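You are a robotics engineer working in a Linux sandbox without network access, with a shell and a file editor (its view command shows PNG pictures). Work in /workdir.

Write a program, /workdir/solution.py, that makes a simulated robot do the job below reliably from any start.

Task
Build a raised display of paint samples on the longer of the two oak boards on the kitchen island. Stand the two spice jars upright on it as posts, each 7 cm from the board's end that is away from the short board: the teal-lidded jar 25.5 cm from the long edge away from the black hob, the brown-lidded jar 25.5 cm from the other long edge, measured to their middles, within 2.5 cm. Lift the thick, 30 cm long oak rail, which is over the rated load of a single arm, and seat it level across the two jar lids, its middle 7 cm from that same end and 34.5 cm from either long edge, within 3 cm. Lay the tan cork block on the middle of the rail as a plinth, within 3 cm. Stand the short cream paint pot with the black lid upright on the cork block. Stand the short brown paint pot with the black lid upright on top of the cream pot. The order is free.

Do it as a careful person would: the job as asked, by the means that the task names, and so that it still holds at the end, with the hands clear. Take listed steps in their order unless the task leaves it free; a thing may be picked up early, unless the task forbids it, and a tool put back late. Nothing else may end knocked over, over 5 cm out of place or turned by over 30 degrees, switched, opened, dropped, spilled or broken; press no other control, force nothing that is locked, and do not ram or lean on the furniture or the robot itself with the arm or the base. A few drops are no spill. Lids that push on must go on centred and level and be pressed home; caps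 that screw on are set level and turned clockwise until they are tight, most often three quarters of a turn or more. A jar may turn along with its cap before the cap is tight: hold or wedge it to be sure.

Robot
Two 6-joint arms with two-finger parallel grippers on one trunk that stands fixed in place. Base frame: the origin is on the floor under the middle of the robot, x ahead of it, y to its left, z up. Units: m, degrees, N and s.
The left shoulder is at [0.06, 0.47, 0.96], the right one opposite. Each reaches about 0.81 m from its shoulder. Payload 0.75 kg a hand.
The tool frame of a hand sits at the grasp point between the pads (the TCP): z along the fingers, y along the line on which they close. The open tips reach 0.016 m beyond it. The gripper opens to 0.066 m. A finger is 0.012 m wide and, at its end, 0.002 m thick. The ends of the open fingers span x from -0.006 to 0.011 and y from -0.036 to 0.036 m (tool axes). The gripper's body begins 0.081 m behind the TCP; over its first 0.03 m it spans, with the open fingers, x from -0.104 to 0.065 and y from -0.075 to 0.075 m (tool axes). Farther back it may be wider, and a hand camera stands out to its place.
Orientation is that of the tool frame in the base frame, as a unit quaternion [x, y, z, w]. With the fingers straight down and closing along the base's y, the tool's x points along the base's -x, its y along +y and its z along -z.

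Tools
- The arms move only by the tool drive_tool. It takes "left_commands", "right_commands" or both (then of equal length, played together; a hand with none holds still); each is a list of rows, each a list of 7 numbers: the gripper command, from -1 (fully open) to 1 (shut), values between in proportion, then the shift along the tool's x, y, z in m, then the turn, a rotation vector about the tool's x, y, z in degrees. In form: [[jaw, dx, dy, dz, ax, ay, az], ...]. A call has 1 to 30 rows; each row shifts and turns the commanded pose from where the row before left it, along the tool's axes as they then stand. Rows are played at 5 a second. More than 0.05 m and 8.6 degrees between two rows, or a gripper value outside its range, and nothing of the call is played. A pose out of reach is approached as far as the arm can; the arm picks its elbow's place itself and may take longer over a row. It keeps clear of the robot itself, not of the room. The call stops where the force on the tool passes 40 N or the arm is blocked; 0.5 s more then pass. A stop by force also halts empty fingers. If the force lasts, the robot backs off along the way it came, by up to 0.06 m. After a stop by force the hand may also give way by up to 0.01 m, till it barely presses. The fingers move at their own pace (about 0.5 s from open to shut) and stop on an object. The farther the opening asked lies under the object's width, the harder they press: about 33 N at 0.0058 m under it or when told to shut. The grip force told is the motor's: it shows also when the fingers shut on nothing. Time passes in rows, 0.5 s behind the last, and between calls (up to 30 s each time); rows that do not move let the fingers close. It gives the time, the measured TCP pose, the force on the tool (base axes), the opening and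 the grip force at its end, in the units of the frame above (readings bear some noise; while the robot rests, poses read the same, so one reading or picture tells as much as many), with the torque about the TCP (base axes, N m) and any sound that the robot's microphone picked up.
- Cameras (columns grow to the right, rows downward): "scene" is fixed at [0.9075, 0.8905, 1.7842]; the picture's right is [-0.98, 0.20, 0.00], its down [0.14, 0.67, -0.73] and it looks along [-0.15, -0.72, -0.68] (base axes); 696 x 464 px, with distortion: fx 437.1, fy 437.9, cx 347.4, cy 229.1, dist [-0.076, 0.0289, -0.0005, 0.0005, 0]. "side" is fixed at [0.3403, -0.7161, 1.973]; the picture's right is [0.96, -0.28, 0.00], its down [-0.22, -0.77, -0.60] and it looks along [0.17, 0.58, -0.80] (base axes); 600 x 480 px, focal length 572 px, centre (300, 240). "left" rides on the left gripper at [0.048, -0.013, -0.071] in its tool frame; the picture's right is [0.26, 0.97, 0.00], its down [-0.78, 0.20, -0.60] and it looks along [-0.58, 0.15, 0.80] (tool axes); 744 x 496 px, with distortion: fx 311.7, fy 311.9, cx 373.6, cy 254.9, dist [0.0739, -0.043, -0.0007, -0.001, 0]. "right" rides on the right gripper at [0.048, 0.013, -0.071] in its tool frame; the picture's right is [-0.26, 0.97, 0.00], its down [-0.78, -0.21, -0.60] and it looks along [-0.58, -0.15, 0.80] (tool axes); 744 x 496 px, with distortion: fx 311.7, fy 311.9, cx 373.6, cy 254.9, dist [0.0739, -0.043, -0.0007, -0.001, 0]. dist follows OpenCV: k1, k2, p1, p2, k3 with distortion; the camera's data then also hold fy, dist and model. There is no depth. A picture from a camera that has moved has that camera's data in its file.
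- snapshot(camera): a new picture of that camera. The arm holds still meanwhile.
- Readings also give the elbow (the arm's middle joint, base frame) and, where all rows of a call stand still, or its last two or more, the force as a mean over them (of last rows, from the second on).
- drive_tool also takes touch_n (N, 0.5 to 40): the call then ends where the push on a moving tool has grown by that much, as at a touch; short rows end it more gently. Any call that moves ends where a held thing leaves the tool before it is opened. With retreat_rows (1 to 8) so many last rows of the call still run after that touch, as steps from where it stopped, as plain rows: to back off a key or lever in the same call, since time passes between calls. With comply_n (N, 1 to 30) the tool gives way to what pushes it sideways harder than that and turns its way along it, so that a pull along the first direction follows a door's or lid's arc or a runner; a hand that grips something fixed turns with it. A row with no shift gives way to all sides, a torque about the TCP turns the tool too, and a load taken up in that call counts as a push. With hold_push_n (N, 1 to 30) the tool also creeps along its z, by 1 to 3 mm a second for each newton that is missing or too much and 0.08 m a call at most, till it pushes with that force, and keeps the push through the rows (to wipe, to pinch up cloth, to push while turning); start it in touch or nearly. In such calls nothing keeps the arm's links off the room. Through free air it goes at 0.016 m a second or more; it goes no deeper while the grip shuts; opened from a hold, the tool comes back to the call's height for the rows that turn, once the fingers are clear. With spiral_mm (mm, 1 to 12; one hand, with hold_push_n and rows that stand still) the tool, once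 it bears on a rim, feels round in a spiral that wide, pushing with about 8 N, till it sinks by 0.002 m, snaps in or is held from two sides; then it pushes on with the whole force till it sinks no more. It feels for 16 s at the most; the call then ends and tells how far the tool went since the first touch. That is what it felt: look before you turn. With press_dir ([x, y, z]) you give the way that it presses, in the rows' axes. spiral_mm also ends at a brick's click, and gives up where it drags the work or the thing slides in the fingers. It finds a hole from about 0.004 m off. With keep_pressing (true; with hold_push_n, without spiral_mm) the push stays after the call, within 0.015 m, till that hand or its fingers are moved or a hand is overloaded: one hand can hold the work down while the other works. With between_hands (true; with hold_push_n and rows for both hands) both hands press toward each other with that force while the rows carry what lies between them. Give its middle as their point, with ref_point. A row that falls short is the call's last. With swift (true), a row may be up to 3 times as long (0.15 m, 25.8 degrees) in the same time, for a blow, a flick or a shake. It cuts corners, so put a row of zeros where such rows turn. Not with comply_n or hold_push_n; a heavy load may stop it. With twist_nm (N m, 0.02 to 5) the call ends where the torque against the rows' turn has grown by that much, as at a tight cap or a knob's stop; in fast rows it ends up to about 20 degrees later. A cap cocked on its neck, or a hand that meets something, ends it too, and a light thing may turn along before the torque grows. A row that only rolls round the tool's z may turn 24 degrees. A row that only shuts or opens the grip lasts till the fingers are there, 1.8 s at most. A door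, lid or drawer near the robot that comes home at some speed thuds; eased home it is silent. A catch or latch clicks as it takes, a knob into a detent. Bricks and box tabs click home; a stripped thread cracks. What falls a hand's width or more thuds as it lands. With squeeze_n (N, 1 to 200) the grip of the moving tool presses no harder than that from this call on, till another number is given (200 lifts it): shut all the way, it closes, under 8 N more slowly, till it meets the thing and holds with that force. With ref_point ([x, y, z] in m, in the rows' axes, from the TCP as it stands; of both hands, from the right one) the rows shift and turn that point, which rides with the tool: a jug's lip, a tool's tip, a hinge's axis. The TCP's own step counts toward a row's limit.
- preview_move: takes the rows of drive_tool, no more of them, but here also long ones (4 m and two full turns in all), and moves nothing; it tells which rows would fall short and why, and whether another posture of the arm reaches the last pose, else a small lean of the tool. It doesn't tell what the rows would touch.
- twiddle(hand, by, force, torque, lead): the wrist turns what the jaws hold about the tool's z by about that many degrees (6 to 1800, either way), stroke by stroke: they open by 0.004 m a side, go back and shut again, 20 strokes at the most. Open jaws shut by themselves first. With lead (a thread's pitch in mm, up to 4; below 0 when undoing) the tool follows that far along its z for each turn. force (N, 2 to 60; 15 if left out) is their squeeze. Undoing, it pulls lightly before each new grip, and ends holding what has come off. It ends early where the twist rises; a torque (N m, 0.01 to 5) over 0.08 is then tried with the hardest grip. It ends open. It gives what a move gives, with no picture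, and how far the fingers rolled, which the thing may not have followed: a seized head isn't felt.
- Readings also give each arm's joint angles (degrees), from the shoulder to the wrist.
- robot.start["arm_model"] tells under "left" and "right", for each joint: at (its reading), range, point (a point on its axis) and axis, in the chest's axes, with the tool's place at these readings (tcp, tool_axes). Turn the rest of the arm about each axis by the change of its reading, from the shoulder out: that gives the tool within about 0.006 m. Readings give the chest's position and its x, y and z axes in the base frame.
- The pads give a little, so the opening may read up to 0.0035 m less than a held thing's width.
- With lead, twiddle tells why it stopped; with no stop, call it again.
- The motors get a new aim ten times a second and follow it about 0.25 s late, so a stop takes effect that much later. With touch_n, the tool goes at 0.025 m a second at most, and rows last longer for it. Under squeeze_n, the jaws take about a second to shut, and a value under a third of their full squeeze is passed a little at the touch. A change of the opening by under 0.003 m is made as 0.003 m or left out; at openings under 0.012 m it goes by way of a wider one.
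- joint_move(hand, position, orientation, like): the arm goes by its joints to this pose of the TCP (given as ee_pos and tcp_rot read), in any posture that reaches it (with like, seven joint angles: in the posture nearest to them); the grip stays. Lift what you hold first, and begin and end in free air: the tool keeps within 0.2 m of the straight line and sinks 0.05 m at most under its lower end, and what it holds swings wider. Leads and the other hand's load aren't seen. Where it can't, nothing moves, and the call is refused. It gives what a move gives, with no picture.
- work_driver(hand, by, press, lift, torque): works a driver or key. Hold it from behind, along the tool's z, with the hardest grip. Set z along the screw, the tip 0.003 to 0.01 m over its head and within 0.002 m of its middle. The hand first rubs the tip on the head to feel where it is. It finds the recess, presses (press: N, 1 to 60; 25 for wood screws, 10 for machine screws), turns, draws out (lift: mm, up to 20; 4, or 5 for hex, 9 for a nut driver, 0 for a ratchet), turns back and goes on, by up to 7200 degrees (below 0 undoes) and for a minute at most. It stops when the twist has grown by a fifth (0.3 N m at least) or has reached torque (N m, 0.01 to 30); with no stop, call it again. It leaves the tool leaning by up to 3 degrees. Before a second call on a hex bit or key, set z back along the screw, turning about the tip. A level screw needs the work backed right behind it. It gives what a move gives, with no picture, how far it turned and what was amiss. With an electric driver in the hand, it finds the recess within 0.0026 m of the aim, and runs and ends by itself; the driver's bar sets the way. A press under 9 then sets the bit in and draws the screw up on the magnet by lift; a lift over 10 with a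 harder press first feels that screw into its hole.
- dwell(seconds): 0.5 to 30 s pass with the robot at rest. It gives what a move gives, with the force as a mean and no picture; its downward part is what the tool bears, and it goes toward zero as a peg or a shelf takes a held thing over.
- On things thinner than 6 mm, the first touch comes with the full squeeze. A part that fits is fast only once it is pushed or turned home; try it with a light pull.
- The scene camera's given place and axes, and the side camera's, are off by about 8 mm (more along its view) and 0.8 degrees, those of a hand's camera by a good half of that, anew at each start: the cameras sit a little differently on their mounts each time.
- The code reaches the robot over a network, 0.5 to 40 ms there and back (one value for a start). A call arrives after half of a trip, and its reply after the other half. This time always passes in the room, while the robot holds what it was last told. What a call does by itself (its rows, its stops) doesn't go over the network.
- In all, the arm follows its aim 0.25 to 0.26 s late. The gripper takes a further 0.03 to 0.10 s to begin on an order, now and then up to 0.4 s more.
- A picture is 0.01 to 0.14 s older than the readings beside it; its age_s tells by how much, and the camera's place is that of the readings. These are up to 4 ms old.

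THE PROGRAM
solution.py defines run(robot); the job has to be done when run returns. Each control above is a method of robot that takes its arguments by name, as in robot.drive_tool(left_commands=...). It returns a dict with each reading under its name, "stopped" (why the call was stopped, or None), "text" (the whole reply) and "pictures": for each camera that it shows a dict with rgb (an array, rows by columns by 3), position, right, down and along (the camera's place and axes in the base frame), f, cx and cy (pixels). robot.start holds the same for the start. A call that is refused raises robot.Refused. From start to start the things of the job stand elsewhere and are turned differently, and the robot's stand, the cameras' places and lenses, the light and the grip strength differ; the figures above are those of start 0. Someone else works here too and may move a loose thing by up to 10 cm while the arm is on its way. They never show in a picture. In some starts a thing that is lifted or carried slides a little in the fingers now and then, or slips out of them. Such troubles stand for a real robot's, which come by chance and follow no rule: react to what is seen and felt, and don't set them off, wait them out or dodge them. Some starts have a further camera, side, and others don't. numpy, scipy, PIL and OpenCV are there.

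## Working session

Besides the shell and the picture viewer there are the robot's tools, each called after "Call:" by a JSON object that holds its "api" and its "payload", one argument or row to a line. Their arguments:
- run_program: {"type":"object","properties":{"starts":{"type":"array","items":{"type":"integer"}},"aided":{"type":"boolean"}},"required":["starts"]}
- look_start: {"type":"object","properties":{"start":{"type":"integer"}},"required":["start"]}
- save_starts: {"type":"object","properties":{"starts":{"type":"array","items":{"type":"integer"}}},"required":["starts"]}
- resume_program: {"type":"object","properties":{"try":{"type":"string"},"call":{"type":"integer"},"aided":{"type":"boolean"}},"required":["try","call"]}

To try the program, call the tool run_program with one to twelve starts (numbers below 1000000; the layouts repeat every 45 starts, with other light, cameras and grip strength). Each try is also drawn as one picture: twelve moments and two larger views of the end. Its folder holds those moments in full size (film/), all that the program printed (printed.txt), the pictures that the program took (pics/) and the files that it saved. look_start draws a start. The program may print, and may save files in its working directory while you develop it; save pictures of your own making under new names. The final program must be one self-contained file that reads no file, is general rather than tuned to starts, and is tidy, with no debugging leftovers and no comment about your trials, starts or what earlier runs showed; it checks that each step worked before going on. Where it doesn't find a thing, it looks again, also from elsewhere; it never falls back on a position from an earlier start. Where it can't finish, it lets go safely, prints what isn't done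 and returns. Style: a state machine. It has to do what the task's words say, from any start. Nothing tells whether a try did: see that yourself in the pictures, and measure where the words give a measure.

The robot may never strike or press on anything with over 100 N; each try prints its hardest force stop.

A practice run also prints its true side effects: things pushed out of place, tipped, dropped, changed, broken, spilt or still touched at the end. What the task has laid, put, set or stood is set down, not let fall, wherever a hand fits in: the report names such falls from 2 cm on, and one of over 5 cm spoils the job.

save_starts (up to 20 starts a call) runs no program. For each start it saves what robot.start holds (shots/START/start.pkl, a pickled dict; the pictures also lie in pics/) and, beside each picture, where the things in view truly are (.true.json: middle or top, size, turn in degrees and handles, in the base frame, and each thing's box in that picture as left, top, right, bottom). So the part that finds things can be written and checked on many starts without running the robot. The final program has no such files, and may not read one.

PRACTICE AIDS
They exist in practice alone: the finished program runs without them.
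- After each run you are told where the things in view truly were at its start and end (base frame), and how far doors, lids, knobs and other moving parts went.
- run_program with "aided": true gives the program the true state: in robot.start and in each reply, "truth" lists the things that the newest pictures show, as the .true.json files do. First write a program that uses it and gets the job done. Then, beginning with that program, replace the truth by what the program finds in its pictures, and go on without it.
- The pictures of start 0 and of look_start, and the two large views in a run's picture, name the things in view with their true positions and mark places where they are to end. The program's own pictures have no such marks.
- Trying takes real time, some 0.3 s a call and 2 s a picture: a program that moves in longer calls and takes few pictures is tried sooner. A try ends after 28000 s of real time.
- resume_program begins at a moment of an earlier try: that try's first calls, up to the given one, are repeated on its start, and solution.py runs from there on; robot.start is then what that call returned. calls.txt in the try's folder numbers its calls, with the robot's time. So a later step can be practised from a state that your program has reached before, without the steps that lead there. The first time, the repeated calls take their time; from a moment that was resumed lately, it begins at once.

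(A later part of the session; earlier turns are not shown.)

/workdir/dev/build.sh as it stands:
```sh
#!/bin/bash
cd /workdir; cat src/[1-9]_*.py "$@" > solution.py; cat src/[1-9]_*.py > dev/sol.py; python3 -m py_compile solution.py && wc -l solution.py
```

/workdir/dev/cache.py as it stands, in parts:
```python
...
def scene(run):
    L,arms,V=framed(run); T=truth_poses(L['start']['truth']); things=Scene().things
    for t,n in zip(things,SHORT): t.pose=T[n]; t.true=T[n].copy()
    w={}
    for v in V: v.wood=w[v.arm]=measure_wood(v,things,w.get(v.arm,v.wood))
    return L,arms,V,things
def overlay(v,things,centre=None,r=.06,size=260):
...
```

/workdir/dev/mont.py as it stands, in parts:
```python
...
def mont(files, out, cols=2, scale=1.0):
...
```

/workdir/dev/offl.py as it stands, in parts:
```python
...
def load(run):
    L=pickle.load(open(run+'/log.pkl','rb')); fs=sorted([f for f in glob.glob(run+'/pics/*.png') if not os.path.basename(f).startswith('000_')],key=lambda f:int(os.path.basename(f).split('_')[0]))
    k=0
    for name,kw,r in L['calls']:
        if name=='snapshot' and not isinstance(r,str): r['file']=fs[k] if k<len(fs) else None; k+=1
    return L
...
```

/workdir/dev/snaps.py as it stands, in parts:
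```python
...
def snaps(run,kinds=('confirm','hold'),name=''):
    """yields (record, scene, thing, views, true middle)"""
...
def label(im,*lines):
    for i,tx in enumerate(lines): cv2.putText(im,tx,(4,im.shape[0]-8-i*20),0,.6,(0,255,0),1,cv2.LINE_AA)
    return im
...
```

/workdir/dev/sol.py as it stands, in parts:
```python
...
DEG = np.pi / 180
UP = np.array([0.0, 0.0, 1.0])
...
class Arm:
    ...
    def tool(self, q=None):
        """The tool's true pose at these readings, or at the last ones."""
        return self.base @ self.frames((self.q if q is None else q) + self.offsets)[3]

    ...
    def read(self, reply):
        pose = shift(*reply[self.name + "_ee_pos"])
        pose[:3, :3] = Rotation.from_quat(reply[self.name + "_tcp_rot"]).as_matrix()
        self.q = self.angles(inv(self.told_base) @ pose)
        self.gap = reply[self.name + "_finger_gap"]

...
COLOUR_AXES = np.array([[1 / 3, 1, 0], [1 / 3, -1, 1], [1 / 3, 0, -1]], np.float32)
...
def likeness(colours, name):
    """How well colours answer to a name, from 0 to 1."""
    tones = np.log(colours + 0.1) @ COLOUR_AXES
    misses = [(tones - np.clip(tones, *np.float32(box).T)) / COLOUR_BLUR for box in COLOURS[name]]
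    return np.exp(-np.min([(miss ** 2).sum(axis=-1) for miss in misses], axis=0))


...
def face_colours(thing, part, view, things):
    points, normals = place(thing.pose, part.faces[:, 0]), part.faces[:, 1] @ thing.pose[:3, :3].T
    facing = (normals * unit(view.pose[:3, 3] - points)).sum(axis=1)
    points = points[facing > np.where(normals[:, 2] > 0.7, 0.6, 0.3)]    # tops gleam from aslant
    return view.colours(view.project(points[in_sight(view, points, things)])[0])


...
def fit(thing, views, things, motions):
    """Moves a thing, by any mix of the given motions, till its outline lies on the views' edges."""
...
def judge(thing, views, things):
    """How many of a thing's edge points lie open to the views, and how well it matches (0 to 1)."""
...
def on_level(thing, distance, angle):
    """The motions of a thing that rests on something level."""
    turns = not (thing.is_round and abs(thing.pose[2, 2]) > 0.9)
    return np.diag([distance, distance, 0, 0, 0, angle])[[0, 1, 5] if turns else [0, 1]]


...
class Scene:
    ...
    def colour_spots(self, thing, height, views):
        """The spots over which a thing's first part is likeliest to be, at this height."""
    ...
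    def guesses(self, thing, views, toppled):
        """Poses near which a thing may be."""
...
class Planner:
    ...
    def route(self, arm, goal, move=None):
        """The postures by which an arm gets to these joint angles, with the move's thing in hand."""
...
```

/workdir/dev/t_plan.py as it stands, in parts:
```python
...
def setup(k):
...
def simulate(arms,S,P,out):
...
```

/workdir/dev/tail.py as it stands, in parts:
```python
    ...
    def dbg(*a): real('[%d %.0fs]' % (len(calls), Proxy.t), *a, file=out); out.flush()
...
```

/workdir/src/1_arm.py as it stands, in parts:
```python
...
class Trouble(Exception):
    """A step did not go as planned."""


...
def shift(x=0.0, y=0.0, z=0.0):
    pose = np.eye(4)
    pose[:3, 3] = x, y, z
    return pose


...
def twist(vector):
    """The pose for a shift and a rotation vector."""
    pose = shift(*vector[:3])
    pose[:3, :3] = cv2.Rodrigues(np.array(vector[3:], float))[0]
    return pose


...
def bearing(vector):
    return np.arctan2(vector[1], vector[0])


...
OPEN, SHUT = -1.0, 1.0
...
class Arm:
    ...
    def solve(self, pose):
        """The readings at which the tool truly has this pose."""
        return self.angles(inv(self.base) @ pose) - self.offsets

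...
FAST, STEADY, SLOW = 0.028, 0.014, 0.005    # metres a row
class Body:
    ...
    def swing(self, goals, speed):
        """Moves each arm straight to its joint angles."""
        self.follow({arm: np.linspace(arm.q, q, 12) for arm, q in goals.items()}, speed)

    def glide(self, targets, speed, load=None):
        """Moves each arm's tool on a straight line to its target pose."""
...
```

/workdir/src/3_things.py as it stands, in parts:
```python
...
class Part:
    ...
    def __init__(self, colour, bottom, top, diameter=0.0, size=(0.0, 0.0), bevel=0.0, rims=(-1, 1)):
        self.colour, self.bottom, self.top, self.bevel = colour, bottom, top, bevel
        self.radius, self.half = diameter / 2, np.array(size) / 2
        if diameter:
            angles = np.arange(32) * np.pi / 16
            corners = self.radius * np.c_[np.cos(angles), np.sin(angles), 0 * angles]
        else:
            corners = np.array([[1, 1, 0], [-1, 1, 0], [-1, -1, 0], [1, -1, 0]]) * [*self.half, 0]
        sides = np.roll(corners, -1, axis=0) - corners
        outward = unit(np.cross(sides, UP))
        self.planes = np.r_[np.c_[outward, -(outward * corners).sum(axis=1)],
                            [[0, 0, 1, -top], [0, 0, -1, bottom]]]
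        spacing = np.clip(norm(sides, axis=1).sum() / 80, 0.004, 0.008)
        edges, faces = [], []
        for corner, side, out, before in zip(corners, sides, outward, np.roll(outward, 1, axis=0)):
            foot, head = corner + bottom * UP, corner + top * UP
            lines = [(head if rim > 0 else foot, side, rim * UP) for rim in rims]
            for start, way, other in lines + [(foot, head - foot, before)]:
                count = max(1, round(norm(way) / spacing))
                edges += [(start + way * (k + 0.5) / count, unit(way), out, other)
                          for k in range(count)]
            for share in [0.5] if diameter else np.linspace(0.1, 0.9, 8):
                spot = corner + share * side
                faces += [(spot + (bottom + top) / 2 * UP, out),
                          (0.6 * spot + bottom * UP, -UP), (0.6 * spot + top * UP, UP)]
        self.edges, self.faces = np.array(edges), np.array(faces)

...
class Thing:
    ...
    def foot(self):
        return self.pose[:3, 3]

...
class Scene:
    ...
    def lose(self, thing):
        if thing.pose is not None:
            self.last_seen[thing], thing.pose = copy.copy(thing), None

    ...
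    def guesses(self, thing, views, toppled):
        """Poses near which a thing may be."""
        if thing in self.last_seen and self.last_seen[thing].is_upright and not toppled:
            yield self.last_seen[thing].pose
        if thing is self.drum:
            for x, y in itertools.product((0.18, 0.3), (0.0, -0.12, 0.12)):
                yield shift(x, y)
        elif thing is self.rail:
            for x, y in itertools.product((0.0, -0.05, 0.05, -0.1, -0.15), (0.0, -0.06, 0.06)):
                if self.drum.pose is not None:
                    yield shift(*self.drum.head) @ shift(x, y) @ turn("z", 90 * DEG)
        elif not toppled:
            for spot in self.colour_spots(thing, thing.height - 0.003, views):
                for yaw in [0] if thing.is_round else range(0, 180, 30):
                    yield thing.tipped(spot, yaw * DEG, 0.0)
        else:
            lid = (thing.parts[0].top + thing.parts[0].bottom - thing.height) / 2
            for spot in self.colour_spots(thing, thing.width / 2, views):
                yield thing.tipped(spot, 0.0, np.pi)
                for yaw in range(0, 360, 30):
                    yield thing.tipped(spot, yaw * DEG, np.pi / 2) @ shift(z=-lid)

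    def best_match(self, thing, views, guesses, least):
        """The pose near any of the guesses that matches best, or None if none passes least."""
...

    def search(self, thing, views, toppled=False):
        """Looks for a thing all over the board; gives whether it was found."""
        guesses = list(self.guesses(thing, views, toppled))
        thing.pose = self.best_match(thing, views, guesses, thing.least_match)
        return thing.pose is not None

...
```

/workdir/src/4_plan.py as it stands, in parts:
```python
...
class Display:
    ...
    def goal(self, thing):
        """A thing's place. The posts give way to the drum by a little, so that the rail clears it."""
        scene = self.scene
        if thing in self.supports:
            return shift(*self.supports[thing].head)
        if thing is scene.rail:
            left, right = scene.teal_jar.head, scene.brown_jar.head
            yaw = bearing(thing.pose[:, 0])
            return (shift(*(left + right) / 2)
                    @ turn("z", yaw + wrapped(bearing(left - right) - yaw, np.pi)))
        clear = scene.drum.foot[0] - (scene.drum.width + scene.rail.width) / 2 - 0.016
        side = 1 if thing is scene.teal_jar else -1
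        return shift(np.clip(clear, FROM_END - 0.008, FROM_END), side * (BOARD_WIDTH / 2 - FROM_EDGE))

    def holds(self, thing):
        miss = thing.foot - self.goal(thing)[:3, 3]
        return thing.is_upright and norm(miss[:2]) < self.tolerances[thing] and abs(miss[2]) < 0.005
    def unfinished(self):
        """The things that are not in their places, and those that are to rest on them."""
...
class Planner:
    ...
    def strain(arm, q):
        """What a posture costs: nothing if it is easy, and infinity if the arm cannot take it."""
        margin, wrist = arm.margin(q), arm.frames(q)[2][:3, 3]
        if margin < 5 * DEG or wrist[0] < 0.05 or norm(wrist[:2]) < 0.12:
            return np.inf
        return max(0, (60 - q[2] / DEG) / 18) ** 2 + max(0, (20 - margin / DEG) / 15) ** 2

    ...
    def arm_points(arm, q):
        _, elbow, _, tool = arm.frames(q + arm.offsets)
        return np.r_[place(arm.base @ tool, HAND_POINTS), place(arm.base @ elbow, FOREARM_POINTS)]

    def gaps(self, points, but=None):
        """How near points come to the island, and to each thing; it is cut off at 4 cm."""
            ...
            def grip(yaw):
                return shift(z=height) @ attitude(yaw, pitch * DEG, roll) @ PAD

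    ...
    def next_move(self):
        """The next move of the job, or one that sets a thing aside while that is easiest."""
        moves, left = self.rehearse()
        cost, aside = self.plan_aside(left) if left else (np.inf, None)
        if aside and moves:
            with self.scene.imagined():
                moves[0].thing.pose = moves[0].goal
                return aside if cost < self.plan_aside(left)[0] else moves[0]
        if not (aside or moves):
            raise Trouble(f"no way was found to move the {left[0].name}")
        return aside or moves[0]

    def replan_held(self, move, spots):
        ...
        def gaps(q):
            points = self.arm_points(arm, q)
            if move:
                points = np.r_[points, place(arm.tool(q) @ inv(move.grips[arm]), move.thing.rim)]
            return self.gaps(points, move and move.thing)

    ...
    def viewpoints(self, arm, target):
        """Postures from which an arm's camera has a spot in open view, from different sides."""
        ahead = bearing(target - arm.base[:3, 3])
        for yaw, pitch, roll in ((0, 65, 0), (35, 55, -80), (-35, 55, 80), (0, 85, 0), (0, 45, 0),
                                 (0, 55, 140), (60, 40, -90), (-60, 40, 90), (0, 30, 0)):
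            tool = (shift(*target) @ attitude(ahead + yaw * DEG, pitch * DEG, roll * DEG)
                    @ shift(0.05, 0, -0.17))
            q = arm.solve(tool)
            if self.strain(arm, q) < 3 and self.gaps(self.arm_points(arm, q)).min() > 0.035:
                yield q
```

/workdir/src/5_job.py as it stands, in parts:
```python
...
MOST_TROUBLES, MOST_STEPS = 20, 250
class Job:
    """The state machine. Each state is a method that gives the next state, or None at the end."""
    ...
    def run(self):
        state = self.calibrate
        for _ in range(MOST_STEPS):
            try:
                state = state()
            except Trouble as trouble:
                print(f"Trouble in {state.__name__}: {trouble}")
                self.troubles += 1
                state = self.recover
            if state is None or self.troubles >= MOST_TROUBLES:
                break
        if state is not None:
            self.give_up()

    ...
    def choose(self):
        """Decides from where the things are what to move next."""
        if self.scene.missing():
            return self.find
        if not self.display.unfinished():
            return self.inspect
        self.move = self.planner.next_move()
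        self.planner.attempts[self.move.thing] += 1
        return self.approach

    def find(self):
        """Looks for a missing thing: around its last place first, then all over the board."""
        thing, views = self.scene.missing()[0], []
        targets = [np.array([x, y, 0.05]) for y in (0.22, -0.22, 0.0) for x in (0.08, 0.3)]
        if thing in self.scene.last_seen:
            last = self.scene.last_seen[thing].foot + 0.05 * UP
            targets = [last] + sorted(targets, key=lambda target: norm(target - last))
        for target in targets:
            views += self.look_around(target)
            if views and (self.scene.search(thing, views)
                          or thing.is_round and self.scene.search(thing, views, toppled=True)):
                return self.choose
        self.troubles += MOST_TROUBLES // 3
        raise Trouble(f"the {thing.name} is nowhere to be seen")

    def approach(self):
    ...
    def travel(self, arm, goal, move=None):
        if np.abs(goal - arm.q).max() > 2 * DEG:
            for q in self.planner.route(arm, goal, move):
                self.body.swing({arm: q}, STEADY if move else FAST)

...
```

```bash
cd /workdir; bash dev/build.sh dev/hook.py dev/tail.py; grep -B7 -A9 "left the tool" runs/017_start54/log.txt | cut -c1-170; grep -E "DROP|slipped|search|STATE find" runs/017_start51/log.txt | tail -n +8| head -8 | cut -c1-150;  grep -E -A12 "slipped" runs/017_start59/log.txt | cut -c1-170
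```

```text
1714 solution.py
[261 384s]     grip [0.0372]
[263 385s] STATE lift
[264 387s]     glide [ 0.8 -1.4  0.5]
[265 389s]     glide [ 0.5 -1.  -0.7]
[267 390s]   hold ok cream pot [192.8 264.9  19.1] yaw -0 tilt 0.1 err [ 3.5 -0.5 -1.9] truetilt 0 [38.0, 0.63] gap [0.0372] dgrip [0. 0. 0.]
[267 390s] STATE lift
[267 390s] STATE carry
[268 392s] PRINT Trouble in carry: stopped in row 6 (left hand): the held thing left the tool; the commanded pose is now the measured one
[268 392s] STATE recover
[269 394s]   LOSE cream pot [194.5 219.5  -0.3] yaw -5 tilt 1.5 err [  5.3 -45.3 -21.3] truetilt 0 (37, 0.87)
[269 394s] STATE withdraw
[271 396s]     grip [0.0658]
[272 401s]     glide [ 1.   0.  -1.4]
[272 401s] STATE choose
[272 401s] STATE find
[281 418s]   search {} cream pot [209.5 219.3  -0.8] yaw 0 tilt 0.0 err [ 2.2 -0.1 -0.8] truetilt 0 (52, 0.23)
[281 418s] STATE choose
--
[291 432s]     grip [0.0377]
[293 433s] STATE lift
[294 435s]     glide [-0.6 -1.6 -0.7]
[295 437s]     glide [-0.8 -1.1 -3.5]
[297 438s]   hold ok cream pot [210.3 217.7  16.4] yaw -1 tilt 0.3 err [ 2.1  0.3 -1.6] truetilt 0 [35.0, 0.67] gap [0.0377] dgrip [ 0. -0.  0.]
[297 438s] STATE lift
[297 438s] STATE carry
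[298 441s] PRINT Trouble in carry: stopped in row 7 (left hand): the held thing left the tool; the commanded pose is now the measured one
[298 441s] STATE recover
[299 442s]   LOSE cream pot [201.8 172.8  -0.2] yaw -5 tilt 1.6 err [ -6.1 -44.1 -18.2] truetilt 0 (34, 0.9)
[299 442s] STATE withdraw
[301 444s]     grip [0.0658]
[302 449s]     glide [ 0.8  0.7 -0.9]
[302 449s] STATE choose
[302 449s] STATE find
[311 465s]   search {} cream pot [218.8 170.6  -0.8] yaw 0 tilt 0.0 err [ 2.5 -0.8 -0.8] truetilt 0 (99, 0.22)
[311 465s] STATE choose
[75 106s] PRINT DROP teal-lidded jar leg 1 1 at [65. 92. 76.]
[81 113s] PRINT Trouble in set_down: the teal-lidded jar has slipped out
[84 121s] STATE find
[94 141s]   search {} teal-lidded jar lost (309, 0.05)
[94 141s]   search {'toppled': True} teal-lidded jar lost (307, 0.02)
[104 166s]   search {} teal-lidded jar lost (568, 0.03)
[104 166s]   search {'toppled': True} teal-lidded jar lost (426, 0.03)
[114 193s]   search {} teal-lidded jar lost (613, 0.07)
[232 332s] PRINT Trouble in carry: the cream pot has slipped out
[232 332s] STATE recover
[233 333s]   LOSE cream pot [ 65.7  -2.2 170.5] yaw -49 tilt 0.7 err [-120.8 -208.4  173.5] truetilt 88 (40, 0.91)
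[233 333s] STATE withdraw
[234 335s]     grip [0.0658]
[235 339s]     glide [ 0.5 -2.5  3. ]
[235 339s] STATE choose
[235 339s] STATE find
[244 350s]   search {} cream pot lost (245, 0.09)
[244 350s]   search {'toppled': True} cream pot lost (284, 0.12)
[247 359s]   search {} cream pot lost (324, 0.11)
[247 359s]   search {'toppled': True} cream pot lost (48, 0.17)
[259 390s]   search {} cream pot lost (240, 0.11)
```

```bash
cd /workdir/dev; cat > t_top.py <<'E'
from snaps import *
run,name,i=sys.argv[1],sys.argv[2],int(sys.argv[3])
s,S,t,V,mid=next(itertools.islice(snaps('../runs/'+run,('search',),name),i,None)); t.pose=None
print([x for x in s['truth'] if x['name'].startswith(('spice','lid','cream'))])
print(np.array(S.colour_spots(t,t.width/2,V))*1000)
res=[]
for g in list(S.guesses(t,V,True)):
    t.pose=g; fit(t,V,S.things,on_level(t,max(.015,.4*t.width),18*DEG)); res.append((judge(t,V,S.things)[1],t.pose))
res.sort(key=first,reverse=True)
for m,t.pose in res[:3][::-1]: print('%.2f'%m,t.middle*1000,t.pose[:3,2])
ims=[]
for v in V[:6]:
    cs=[face_colours(t,p,v,S.things) for p in t.parts]
    ims.append(label(overlay(v,[t]),'%d %.2f'%judge(t,[v],S.things),*['%.2f %.2f %.2f'%tuple(np.median(np.log(c+.1)@COLOUR_AXES,0))+' n%d %.2f'%(len(c),likeness(c,p.colour).mean()) for c,p in zip(cs,t.parts) if len(c)]))
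mont(ims,'../view/a.png',3,.7)
E
python3 t_top.py 017_start51 teal 2 | cut -c1-700
```

```text
[{'name': 'spice jar', 'centre': [0.398, 0.034, 0.926], 'size': [0.043, 0.043, 0.1], 'yaw': -155.0, 'tilt': 90, 'foot_top_z': [0.899, 0.952]}, {'name': 'spice jar', 'centre': [0.39, -0.22, 0.954], 'size': [0.043, 0.043, 0.1], 'yaw': -180.0, 'tilt': 0, 'foot_top_z': [0.904, 1.004]}, {'name': 'cream touch-up paint pot', 'centre': [0.55, 0.265, 0.928], 'size': [0.042, 0.042, 0.048], 'yaw': -9.0, 'tilt': 0, 'foot_top_z': [0.904, 0.952]}, {'name': 'lid', 'centre': [0.417, -0.006, 0.926], 'size': [0.039, 0.039, 0.018], 'yaw': -155.0, 'tilt': 90, 'foot_top_z': [0.902, 0.95]}, {'name': 'lid', 'centre': [0.39, -0.22, 0.998], 'size': [0.039, 0.039, 0.018], 'yaw': 180.0, 'tilt': 0, 'foot_top_z': [0.989
[[ 70. -10.   0.]
 [ 35.  45.   0.]]
0.32 [109.93   7.44  21.5 ] [-0.77 -0.63  0.  ]
0.35 [50.02 45.12 21.5 ] [ 0.44 -0.9   0.  ]
0.40 [49.79 45.19 21.5 ] [ 0.42 -0.91  0.  ]
```

View /workdir/view/a.png

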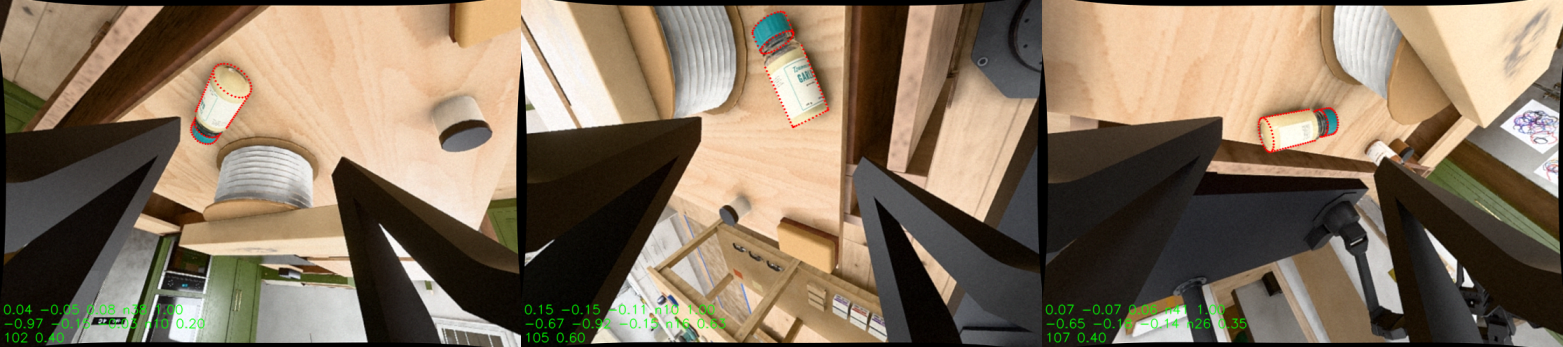

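```bash
cd /workdir; python3 - <<'E'
p='src/3_things.py'; s=open(p).read()
old='''                faces += [(spot + (bottom + top) / 2 * UP, out),
                          (0.6 * spot + bottom * UP, -UP), (0.6 * spot + top * UP, UP)]
'''
assert old in s
s=s.replace(old,'''                faces += [(spot + (bottom + top) / 2 * UP, out), (0.6 * spot + top * UP, UP)]
                if bottom < 0.005:
                    faces.append((0.6 * spot + bottom * UP, -UP))
''')
open(p,'w').write(s)
E
bash dev/build.sh dev/hook.py dev/tail.py; cd dev; python3 t_top.py 017_start51 teal 2 | tail -2; cat > t_route.py <<'E'
from t_plan import *
for k in map(int,sys.argv[1:]):
    arms,S,P,b=setup(k); route=P.route; out=[]; t0=time.process_time()
    def r(a,goal,m=None):
        qs=route(a,goal,m)
        if m:
            st=[a.q]+qs; pts=np.array([(a.tool(q)@inv(m.grips[a]))[:3,3] for u,v in zip(st,st[1:]) for q in np.linspace(u,v,10)])
            out.append('%s n%d x%.0f z%.0f L%.0f|'%(m.thing.name[:7],len(qs),pts[:,0].min()*1000,pts[:,2].max()*1000,norm(np.diff(pts,axis=0),axis=1).sum()*1000))
        return qs
    P.route=r
    try: simulate(arms,S,P,[])
    except Trouble as e: out.append('TROUBLE %s'%e)
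    print(k,'%.0fs'%(time.process_time()-t0),*out,flush=True)
E
python3 t_route.py 5 7 8 14 31 40; grep -E "search.*cream pot \[" ../runs/017_start59/log.txt | cut -c1-160
```

```text
1715 solution.py
0.86 [50.02 45.12 21.5 ] [ 0.44 -0.9   0.  ]
0.86 [49.79 45.19 21.5 ] [ 0.42 -0.91  0.  ]
5 6s teal-li n1 x41 z23 L125| brown-l n1 x41 z22 L120| cork bl n3 x51 z216 L479| cream p n3 x54 z204 L404| brown p n3 x21 z244 L420|
7 6s teal-li n1 x41 z23 L125| brown-l n1 x41 z23 L120| cork bl n3 x51 z223 L540| cream p n2 x62 z210 L404| brown p n3 x60 z272 L440|
8 13s cream p n4 x43 z150 L413| teal-li n1 x41 z23 L125| brown-l n1 x41 z22 L120| cork bl n3 x51 z218 L501| cream p n4 x58 z202 L382| brown p n2 x56 z290 L472|
14 5s teal-li n1 x41 z23 L125| brown-l n1 x41 z22 L120| cork bl n3 x51 z218 L501| cream p n2 x62 z216 L424| brown p n2 x56 z290 L472|
31 13s teal-li n1 x41 z22 L125| brown-l n1 x41 z23 L120| cork bl n3 x21 z273 L644| cream p n4 x59 z202 L391| brown p n3 x37 z272 L430|
40 12s teal-li n1 x41 z22 L125| brown-l n1 x41 z20 L120| cork bl n2 x51 z218 L432| cream p n4 x53 z212 L400| brown p n3 x30 z274 L467|
[58 62s]   search {} cream pot [219.3 280.1  -0.8] yaw 0 tilt 0.0 err [ 0.  -0.3 -0.8] truetilt 0 (982, 0.14)
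[259 390s]   search {'toppled': True} cream pot [ 127.8 -100.9   20.2] yaw 38 tilt 90.0 err [ -39.5 -292.6   -0.8] truetilt 88 (307, 0.14)
```

```bash
cd /workdir/dev; cat > t_found.py <<'E'
from snaps import *
for run in sys.argv[1:]:
    if 'STATE find' not in open(run+'/log.txt').read(): continue
    f=open(run+'/snaps.pkl','rb'); names=set()
    try:
        while True:
            s=pickle.load(f)
            if s['kind']=='search' and len(s['views'])<28: names.add(s['thing'])
    except EOFError: pass
    for n in names:
      for s,S,t,V,mid in snaps(run,('search',),n):
        if len(V)<28 and t.pose is not None and mid is not None: print(run[8:],t.name,len(V),'%d %.2f'%judge(t,V,S.things),((t.middle-mid)*1000).round(),flush=True)
E
export OMP_NUM_THREADS=1; (timeout 500 python3 t_found.py ../runs/01[567]_* > /tmp/s1.txt & timeout 500 python3 t_found.py ../runs/01[24]_* ../runs/013_start{3,5,6,7,8,10,11,13,14} > /tmp/s2.txt; wait); cat /tmp/s1.txt /tmp/s2.txt; python3 t_top.py 017_start59 cream 6 | tail -1
```

```text
015_start28 cork block 3 387 0.94 [-2. -1. -0.]
016_start36 cork block 3 370 0.94 [-3. -1. -0.]
016_start44 cream pot 3 301 0.85 [ 2. -1. -1.]
017_start51 teal-lidded jar 15 778 0.89 [ 0. -1. -2.]
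017_start54 cream pot 3 293 0.83 [ 2. -0. -1.]
017_start54 cream pot 3 297 0.85 [ 2. -1. -1.]
017_start54 teal-lidded jar 3 302 0.95 [ 3. -0. -1.]
017_start56 cream pot 3 93 0.52 [-43.  -1.   2.]
017_start56 cream pot 3 272 0.90 [-0.  1. -1.]
017_start57 brown-lidded jar 3 300 0.92 [-0.  1. -1.]
017_start59 cream pot 7 156 0.46 [ -40. -293.   -1.]
017_start60 teal-lidded jar 3 312 0.87 [-2.  2. -0.]
014_start1 brown pot 3 297 0.90 [-0.  0. -0.]
014_start19 cork block 3 387 0.93 [-2.  0. -0.]
014_start21 rail 3 180 0.46 [ 72. 171. 110.]
014_start22 brown pot 3 291 0.95 [-1.  0. -0.]
014_start23 brown pot 3 301 0.94 [-2. -1. -0.]
014_start9 cream pot 3 294 0.82 [ 2. -0. -0.]
013_start5 cork block 3 378 0.93 [ 1. -1. -0.]
013_start7 brown pot 3 297 0.94 [-1. -0. -0.]
013_start11 cork block 3 402 0.93 [-2.  2. -0.]
0.63 [187.59 -50.03  20.25] [-0.57 -0.82  0.  ]
```

View /workdir/view/a.png

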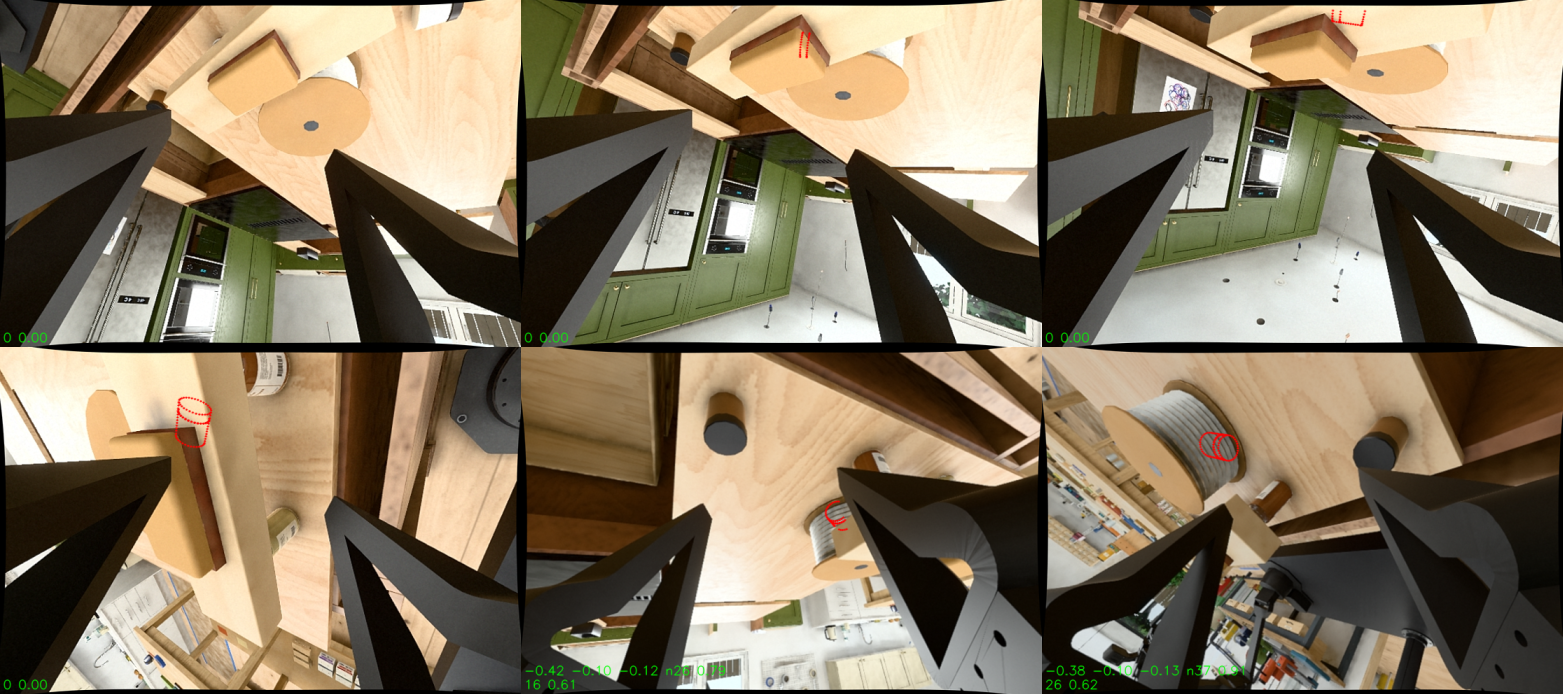

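```bash
cd /workdir; python3 - <<'E'
def edit(p,*pairs):
    s=open(p).read()
    for a,b in pairs:
        assert s.count(a)==1,(p,a,s.count(a)); s=s.replace(a,b)
    open(p,'w').write(s)
open('dev/ed.py','w').write('''def edit(p,*pairs):
    p='/workdir/'+p; s=open(p).read()
    for a,b in pairs:
        assert s.count(a)==1,(p,a,s.count(a)); s=s.replace(a,b)
    open(p,'w').write(s)
''')
edit('src/1_arm.py',('''    """A step did not go as planned."""
''','''    """A step did not go as planned. The graver its troubles, the sooner the job is given up."""

    def __init__(self, text, gravity=1):
        super().__init__(text)
        self.gravity = gravity
'''))
edit('src/3_things.py',("def search(self, thing, views, toppled=False):","def search(self, thing, views, toppled=False, strictness=1.0):"),
("self.best_match(thing, views, guesses, thing.least_match)","self.best_match(thing, views, guesses, strictness * thing.least_match)"))
edit('src/4_plan.py',('''        if thing is scene.rail:
            left, right = scene.teal_jar.head, scene.brown_jar.head
            yaw = bearing(thing.pose[:, 0])
            return (shift(*(left + right) / 2)
''','''        clear = scene.drum.foot[0] - (scene.drum.width + scene.rail.width) / 2 - 0.016
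        if thing is scene.rail:
            left, right = scene.teal_jar.head, scene.brown_jar.head
            (x, y, z), yaw = (left + right) / 2, bearing(thing.pose[:, 0])
            return (shift(np.clip(clear + 0.004, x - 0.007, x), y, z)
'''),('''np.pi)))
        clear = scene.drum.foot[0] - (scene.drum.width + scene.rail.width) / 2 - 0.016
''','''np.pi)))
'''),('''        if not (aside or moves):
            raise Trouble(f"no way was found to move the {left[0].name}")
        return aside or moves[0]
''','''        return moves[0] if moves else aside
'''),('"""The next move of the job, or one that sets a thing aside while that is easiest."""','"""The job\'s next move, one that sets a thing aside while that is easiest, or None."""'),
('''            if self.strain(arm, q) < 3 and self.gaps(self.arm_points(arm, q)).min() > 0.035:
''','''            gap = self.gaps(self.arm_points(arm, q)).min()
            if self.strain(arm, q) < 3 and gap > 0.035 and tool[2, 3] > 0.13:
'''))
edit('src/5_job.py',("                self.troubles += 1\n","                self.troubles += trouble.gravity\n"),
('''        self.planner.attempts[self.move.thing] += 1
''','''        if self.move is None:
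            thing = self.display.unfinished()[0]
            self.scene.lose(thing)
            raise Trouble(f"no way was found to move the {thing.name}", gravity=4)
        self.planner.attempts[self.move.thing] += 1
'''),
('''        targets = [np.array([x, y, 0.05]) for y in (0.22, -0.22, 0.0) for x in (0.08, 0.3)]
''','''        z = 0.12 if thing in (self.scene.drum, self.scene.rail) else 0.05
        targets = [np.array([x, y, z]) for y in (0.22, -0.22, 0.0) for x in (0.08, 0.3)]
'''),
('''            if views and (self.scene.search(thing, views)
                          or thing.is_round and self.scene.search(thing, views, toppled=True)):
                return self.choose
        self.troubles += MOST_TROUBLES // 3
        raise Trouble(f"the {thing.name} is nowhere to be seen")
''','''            if views and any(self.scene.search(thing, views, toppled, strictness=1.4)
                             for toppled in (False, True)):
                return self.choose
        if views and self.scene.search(thing, views):
            return self.choose
        raise Trouble(f"the {thing.name} is nowhere to be seen", gravity=7)
'''))
edit('src/3_things.py',('''        if thing in self.last_seen and self.last_seen[thing].is_upright and not toppled:
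            yield self.last_seen[thing].pose
        if thing is self.drum:''','''        if thing in self.last_seen and self.last_seen[thing].is_upright and not toppled:
            yield self.last_seen[thing].pose
        if thing is self.drum:'''),("""        else:
            lid = (thing""","""        elif thing.is_round:
            lid = (thing"""))
E
cat > dev/tip.py <<'E'


# ---- development only: tips a carried jar or pot over, to practise the recovery
_install = install_debug
def install_debug():
    _install()
    rng = np.random.default_rng(int(abs(PROXY.start['pictures']['scene']['position'][0]) * 1e4))
    todo = {['teal-lidded jar', 'brown-lidded jar'][rng.integers(2)], ['cream pot', 'brown pot'][rng.integers(2)]}; travel = Job.travel
    def travel_(self, arm, goal, move=None):
        if move and move.thing.name in todo:
            todo.remove(move.thing.name); jar = 'jar' in move.thing.name
            if jar: self.body.swing({arm: arm.q + rng.uniform(0.1, 1) * (goal - arm.q)}, STEADY)
            q0, T = arm.q, arm.tool(); c = T[:3, 3]
            for _ in range(300):
                a = rng.uniform(0, 2 * np.pi) if jar else rng.uniform(0.1, 3.0)
                P = shift(*c) @ twist(np.r_[0, 0, 0, np.array([np.cos(a), np.sin(a), 0]) * (30 if jar else 48) * DEG]) @ shift(*-c) @ T; q = arm.solve(P)
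                if np.sin(a) > -0.2 and self.planner.strain(arm, q) < 4 and self.planner.gaps(self.planner.arm_points(arm, q), move.thing).min() > 0.012 and np.abs(q - q0).max() < 80 * DEG: break
            else: return travel(self, arm, goal, move)
            self.body.glide({arm: P}, STEADY); self.body.grip([arm], OPEN); self.body.glide({arm: shift(z=0.03) @ P}, STEADY); self.body.grip([arm], SHUT)
            dbg('PRINT TIP', move.thing.name, round(a / DEG - 90))
        else: travel(self, arm, goal, move)
    Job.travel = travel_
E
bash dev/build.sh dev/hook.py dev/tip.py dev/tail.py
```

```text
1746 solution.py
```

Call:
{"api": "run_program", "payload": {
  "starts": [61,62,63,64,65,66],
  "aided": true
}}

```text
start 61: the program ran to its end; ended at 703 s after 307 calls; force stops 0; side effects: spice jar tipped; picture: runs/018_start61/film.png
truly, at the start (base frame, m): spice jar middle [0.39, 0.25, 0.954], turned -180.0 degrees; long oak board top [0.884, 0.05, 0.904], turned -180.0 degrees; spice jar middle [0.39, -0.17, 0.954], turned -180.0 degrees; oak plinth rail middle [0.57, 0.04, 1.034], turned -90.0 degrees; cork sanding block middle [0.4, 0.34, 0.918], turned -180.0 degrees; cream touch-up paint pot middle [0.642, 0.326, 0.928], turned 91.0 degrees; brown touch-up paint pot middle [0.41, -0.26, 0.928], turned -180.0 degrees; lid middle [0.39, 0.25, 0.998], turned 180.0 degrees; lid middle [0.39, -0.17, 0.998], turned 180.0 degrees; white cable drum middle [0.57, 0.04, 0.959], turned 180.0 degrees
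truly, at the end (base frame, m): spice jar middle [0.413, 0.127, 0.954], turned 170.0 degrees; long oak board top [0.884, 0.05, 0.904], turned -180.0 degrees; spice jar middle [0.32, -0.095, 0.892], turned 0.0 degrees; oak plinth rail middle [0.57, 0.04, 1.034], turned -90.0 degrees; cork sanding block middle [0.4, 0.34, 0.918], turned -180.0 degrees; cream touch-up paint pot middle [0.642, 0.326, 0.928], turned 91.0 degrees; brown touch-up paint pot middle [0.41, -0.26, 0.928], turned -180.0 degrees; lid middle [0.413, 0.127, 0.998], turned 170.0 degrees
Trouble in carry: the brown-lidded jar has slipped out
Trouble in find: the brown-lidded jar is nowhere to be seen
Trouble in find: the brown-lidded jar is nowhere to be seen
Trouble in find: the brown-lidded jar is nowhere to be seen
Not done: placing the brown-lidded jar, placing the rail, placing the cork block, placing the cream pot, placing the brown pot

start 62: the program ran to its end; ended at 145 s after 96 calls; force stops 0; side effects: spice jar tipped; picture: runs/018_start62/film.png
truly, at the start (base frame, m): spice jar middle [0.39, 0.3, 0.954], turned 180.0 degrees; long oak board top [0.884, 0.1, 0.904], turned 180.0 degrees; spice jar middle [0.39, -0.12, 0.954], turned 180.0 degrees; oak plinth rail middle [0.57, 0.09, 1.034], turned -90.0 degrees; cork sanding block middle [0.4, 0.39, 0.918], turned 180.0 degrees; cream touch-up paint pot middle [0.541, 0.274, 0.928], turned -130.0 degrees; brown touch-up paint pot middle [0.41, -0.21, 0.928], turned 180.0 degrees; lid middle [0.39, 0.3, 0.998], turned 180.0 degrees; lid middle [0.39, -0.12, 0.998], turned 180.0 degrees; white cable drum middle [0.57, 0.09, 0.959], turned -180.0 degrees
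truly, at the end (base frame, m): spice jar middle [0.463, 0.171, 0.926], turned 103.0 degrees; long oak board top [0.884, 0.1, 0.904], turned -180.0 degrees; spice jar middle [0.39, -0.12, 0.954], turned -180.0 degrees; oak plinth rail middle [0.57, 0.09, 1.034], turned -90.0 degrees; cork sanding block middle [0.4, 0.39, 0.918], turned -180.0 degrees; cream touch-up paint pot middle [0.541, 0.274, 0.928], turned -130.0 degrees; brown touch-up paint pot middle [0.41, -0.21, 0.928], turned -180.0 degrees; lid middle [0.507, 0.181, 0.926], turned 103.0 degrees; white cable drum middle [0.57, 0.09, 0.959], turned -180.0 degrees; lid middle [0.39, -0.12, 0.998], turned -180.0 degrees
Trouble in carry: the teal-lidded jar has slipped out
Traceback (most recent call last):
  File "solution.py", line 1743, in run
    _run(Proxy())
    ~~~~^^^^^^^^^
  File "solution.py", line 1638, in run
    Job(robot).run()
    ~~~~~~~~~~~~~~^^
  File "solution.py", line 1355, in run
    state = state()
  File "solution.py", line 1661, in g
    r = f(self, *a, **k)
  File "solution.py", line 1397, in choose
    self.move = self.planner.next_move()
                ~~~~~~~~~~~~~~~~~~~~~~^^
  File "solution.py", line 1662, in g
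    if after: after(self, r, *a, **k)
              ~~~~~^^^^^^^^^^^^^^^^^^
  File "solution.py", line 1682, in desc
    dbg('  MOVE', m.thing.name, mm(m.goal[:3, 3]), *['%s p%.0f y%.0f>%.0f' % (x.name, np.arcsin(-(m.goal @ g)[2, 2]) / DEG, bearing((m.thing.pose @ g)[:, 2]) / DEG, bearing((m.goal @ g)[:, 2]) / DEG) for x, g in m.grips.items()])
                  ^^^^^^^
AttributeError: 'NoneType' object has no attribute 'thing'

start 63: the program ran to its end; ended at 539 s after 270 calls; force stops 0; side effects: spice jar tipped; picture: runs/018_start63/film.png
truly, at the start (base frame, m): spice jar middle [0.39, 0.2, 0.954], turned -180.0 degrees; long oak board top [0.884, 0.0, 0.904], turned -180.0 degrees; spice jar middle [0.39, -0.22, 0.954], turned -180.0 degrees; oak plinth rail middle [0.57, -0.01, 1.034], turned -90.0 degrees; cork sanding block middle [0.4, 0.29, 0.918], turned -180.0 degrees; cream touch-up paint pot middle [0.484, 0.17, 0.928], turned -88.0 degrees; brown touch-up paint pot middle [0.41, -0.31, 0.928], turned -180.0 degrees; lid middle [0.39, -0.22, 0.998], turned 180.0 degrees; lid middle [0.39, 0.2, 0.998], turned 180.0 degrees
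truly, at the end (base frame, m): spice jar middle [0.294, 0.212, 0.902], turned -163.0 degrees; long oak board top [0.884, 0.0, 0.904], turned -180.0 degrees; spice jar middle [0.39, -0.22, 0.954], turned -180.0 degrees; oak plinth rail middle [0.57, -0.01, 1.034], turned -90.0 degrees; cork sanding block middle [0.4, 0.29, 0.918], turned 179.0 degrees; cream touch-up paint pot middle [0.484, 0.17, 0.928], turned -88.0 degrees; brown touch-up paint pot middle [0.41, -0.31, 0.928], turned -180.0 degrees; lid middle [0.39, -0.22, 0.998], turned 180.0 degrees; lid middle [0.29, 0.251, 0.923], turned -163.0 degrees
Trouble in carry: the teal-lidded jar has slipped out
Trouble in find: the teal-lidded jar is nowhere to be seen
Trouble in find: the teal-lidded jar is nowhere to be seen
Trouble in find: the teal-lidded jar is nowhere to be seen
Not done: placing the teal-lidded jar, placing the brown-lidded jar, placing the rail, placing the cork block, placing the cream pot, placing the brown pot

start 64: the program ran to its end; ended at 565 s after 347 calls; force stops 0; side effects: touch up13 tipped; picture: runs/018_start64/film.png
truly, at the start (base frame, m): spice jar middle [0.39, 0.25, 0.954], turned 180.0 degrees; long oak board top [0.884, 0.05, 0.904], turned 180.0 degrees; spice jar middle [0.39, -0.17, 0.954], turned 180.0 degrees; oak plinth rail middle [0.57, 0.04, 1.034], turned -90.0 degrees; cork sanding block middle [0.4, 0.34, 0.918], turned 180.0 degrees; cream touch-up paint pot middle [0.583, 0.288, 0.928], turned 99.0 degrees; brown touch-up paint pot middle [0.41, -0.26, 0.928], turned 180.0 degrees; lid middle [0.39, 0.25, 0.998], turned 180.0 degrees; lid middle [0.39, -0.17, 0.998], turned 180.0 degrees; white cable drum middle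 [0.57, 0.04, 0.959], turned 180.0 degrees
truly, at the end (base frame, m): spice jar middle [0.413, 0.129, 0.954], turned 123.0 degrees; long oak board top [0.884, 0.05, 0.904], turned 180.0 degrees; spice jar middle [0.414, -0.052, 0.954], turned 173.0 degrees; oak plinth rail middle [0.416, 0.041, 1.027], turned -89.0 degrees; cork sanding block middle [0.417, 0.04, 1.061], turned 90.0 degrees; cream touch-up paint pot middle [0.629, 0.233, 0.925], turned -62.0 degrees; brown touch-up paint pot middle [0.41, -0.26, 0.928], turned 180.0 degrees; lid middle [0.413, 0.129, 0.998], turned 123.0 degrees; white cable drum middle [0.57, 0.04, 0.959], turned 180.0 degrees; lid middle [0.414, -0.052, 0.998], turned 173.0 degrees
truly, parts that move: right island door turns from 0 (shut) to 100 (open) degrees: 0 at the start, 0 to 0 on the way, 0 at the end
Trouble in carry: the teal-lidded jar has slipped out
Trouble in carry: the cream pot has slipped out
Trouble in withdraw: the left arm cannot reach
Traceback (most recent call last):
  File "solution.py", line 1743, in run
    _run(Proxy())
    ~~~~^^^^^^^^^
  File "solution.py", line 1638, in run
    Job(robot).run()
    ~~~~~~~~~~~~~~^^
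  File "solution.py", line 1355, in run
    state = state()
  File "solution.py", line 1661, in g
    r = f(self, *a, **k)
  File "solution.py", line 1397, in choose
    self.move = self.planner.next_move()
                ~~~~~~~~~~~~~~~~~~~~~~^^
  File "solution.py", line 1662, in g
    if after: after(self, r, *a, **k)
              ~~~~~^^^^^^^^^^^^^^^^^^
  File "solution.py", line 1682, in desc
    dbg('  MOVE', m.thing.name, mm(m.goal[:3, 3]), *['%s p%.0f y%.0f>%.0f' % (x.name, np.arcsin(-(m.goal @ g)[2, 2]) / DEG, bearing((m.thing.pose @ g)[:, 2]) / DEG, bearing((m.goal @ g)[:, 2]) / DEG) for x, g in m.grips.items()])
                  ^^^^^^^
AttributeError: 'NoneType' object has no attribute 'thing'

start 65: the program ran to its end; ended at 702 s after 420 calls; force stops 0; side effects: none; picture: runs/018_start65/film.png
truly, at the start (base frame, m): spice jar middle [0.39, 0.25, 0.954], turned 180.0 degrees; long oak board top [0.884, 0.05, 0.904], turned 180.0 degrees; spice jar middle [0.39, -0.17, 0.954], turned 180.0 degrees; oak plinth rail middle [0.57, 0.04, 1.034], turned -90.0 degrees; cork sanding block middle [0.4, 0.34, 0.918], turned 180.0 degrees; cream touch-up paint pot middle [0.541, 0.24, 0.928], turned 116.0 degrees; brown touch-up paint pot middle [0.41, -0.26, 0.928], turned 180.0 degrees; lid middle [0.39, 0.25, 0.998], turned 180.0 degrees; lid middle [0.39, -0.17, 0.998], turned 180.0 degrees; white cable drum middle [0.57, 0.04, 0.959], turned 180.0 degrees
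truly, at the end (base frame, m): spice jar middle [0.411, 0.125, 0.954], turned 75.0 degrees; long oak board top [0.884, 0.05, 0.904], turned 180.0 degrees; spice jar middle [0.413, -0.055, 0.954], turned 173.0 degrees; oak plinth rail middle [0.413, 0.037, 1.027], turned -88.0 degrees; cork sanding block middle [0.412, 0.035, 1.061], turned 89.0 degrees; cream touch-up paint pot middle [0.409, 0.039, 1.099], turned 146.0 degrees; brown touch-up paint pot middle [0.409, 0.038, 1.147], turned -170.0 degrees; lid middle [0.411, 0.125, 0.998], turned 75.0 degrees; lid middle [0.413, -0.055, 0.998], turned 173.0 degrees
truly, parts that move: right island door turns from 0 (shut) to 100 (open) degrees: 0 at the start, 0 to 0 on the way, 0 at the end
Trouble in carry: the teal-lidded jar has slipped out
Trouble in carry: the cream pot has slipped out
The display is built.

start 66: the program ran to its end; ended at 559 s after 350 calls; force stops 0; side effects: none; picture: runs/018_start66/film.png
truly, at the start (base frame, m): spice jar middle [0.44, 0.25, 0.954], turned -180.0 degrees; long oak board top [0.934, 0.05, 0.904], turned -180.0 degrees; spice jar middle [0.44, -0.17, 0.954], turned -180.0 degrees; oak plinth rail middle [0.62, 0.04, 1.034], turned -90.0 degrees; cork sanding block middle [0.45, 0.34, 0.918], turned -180.0 degrees; cream touch-up paint pot middle [0.69, 0.294, 0.928], turned 135.0 degrees; brown touch-up paint pot middle [0.46, -0.26, 0.928], turned -180.0 degrees; lid middle [0.44, 0.25, 0.998], turned 180.0 degrees; lid middle [0.44, -0.17, 0.998], turned 180.0 degrees
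truly, at the end (base frame, m): spice jar middle [0.461, 0.128, 0.954], turned -40.0 degrees; long oak board top [0.934, 0.05, 0.904], turned -180.0 degrees; spice jar middle [0.459, -0.053, 0.954], turned -157.0 degrees; oak plinth rail middle [0.461, 0.041, 1.027], turned -89.0 degrees; cork sanding block middle [0.462, 0.038, 1.061], turned 89.0 degrees; cream touch-up paint pot middle [0.464, 0.038, 1.099], turned 118.0 degrees; brown touch-up paint pot middle [0.466, 0.035, 1.147], turned -142.0 degrees; lid middle [0.461, 0.128, 0.998], turned -40.0 degrees; lid middle [0.459, -0.053, 0.998], turned -157.0 degrees
truly, parts that move: right island door turns from 0 (shut) to 100 (open) degrees: 0 at the start, 0 to 0 on the way, 0 at the end
Trouble in carry: the teal-lidded jar has slipped out
The display is built.
```

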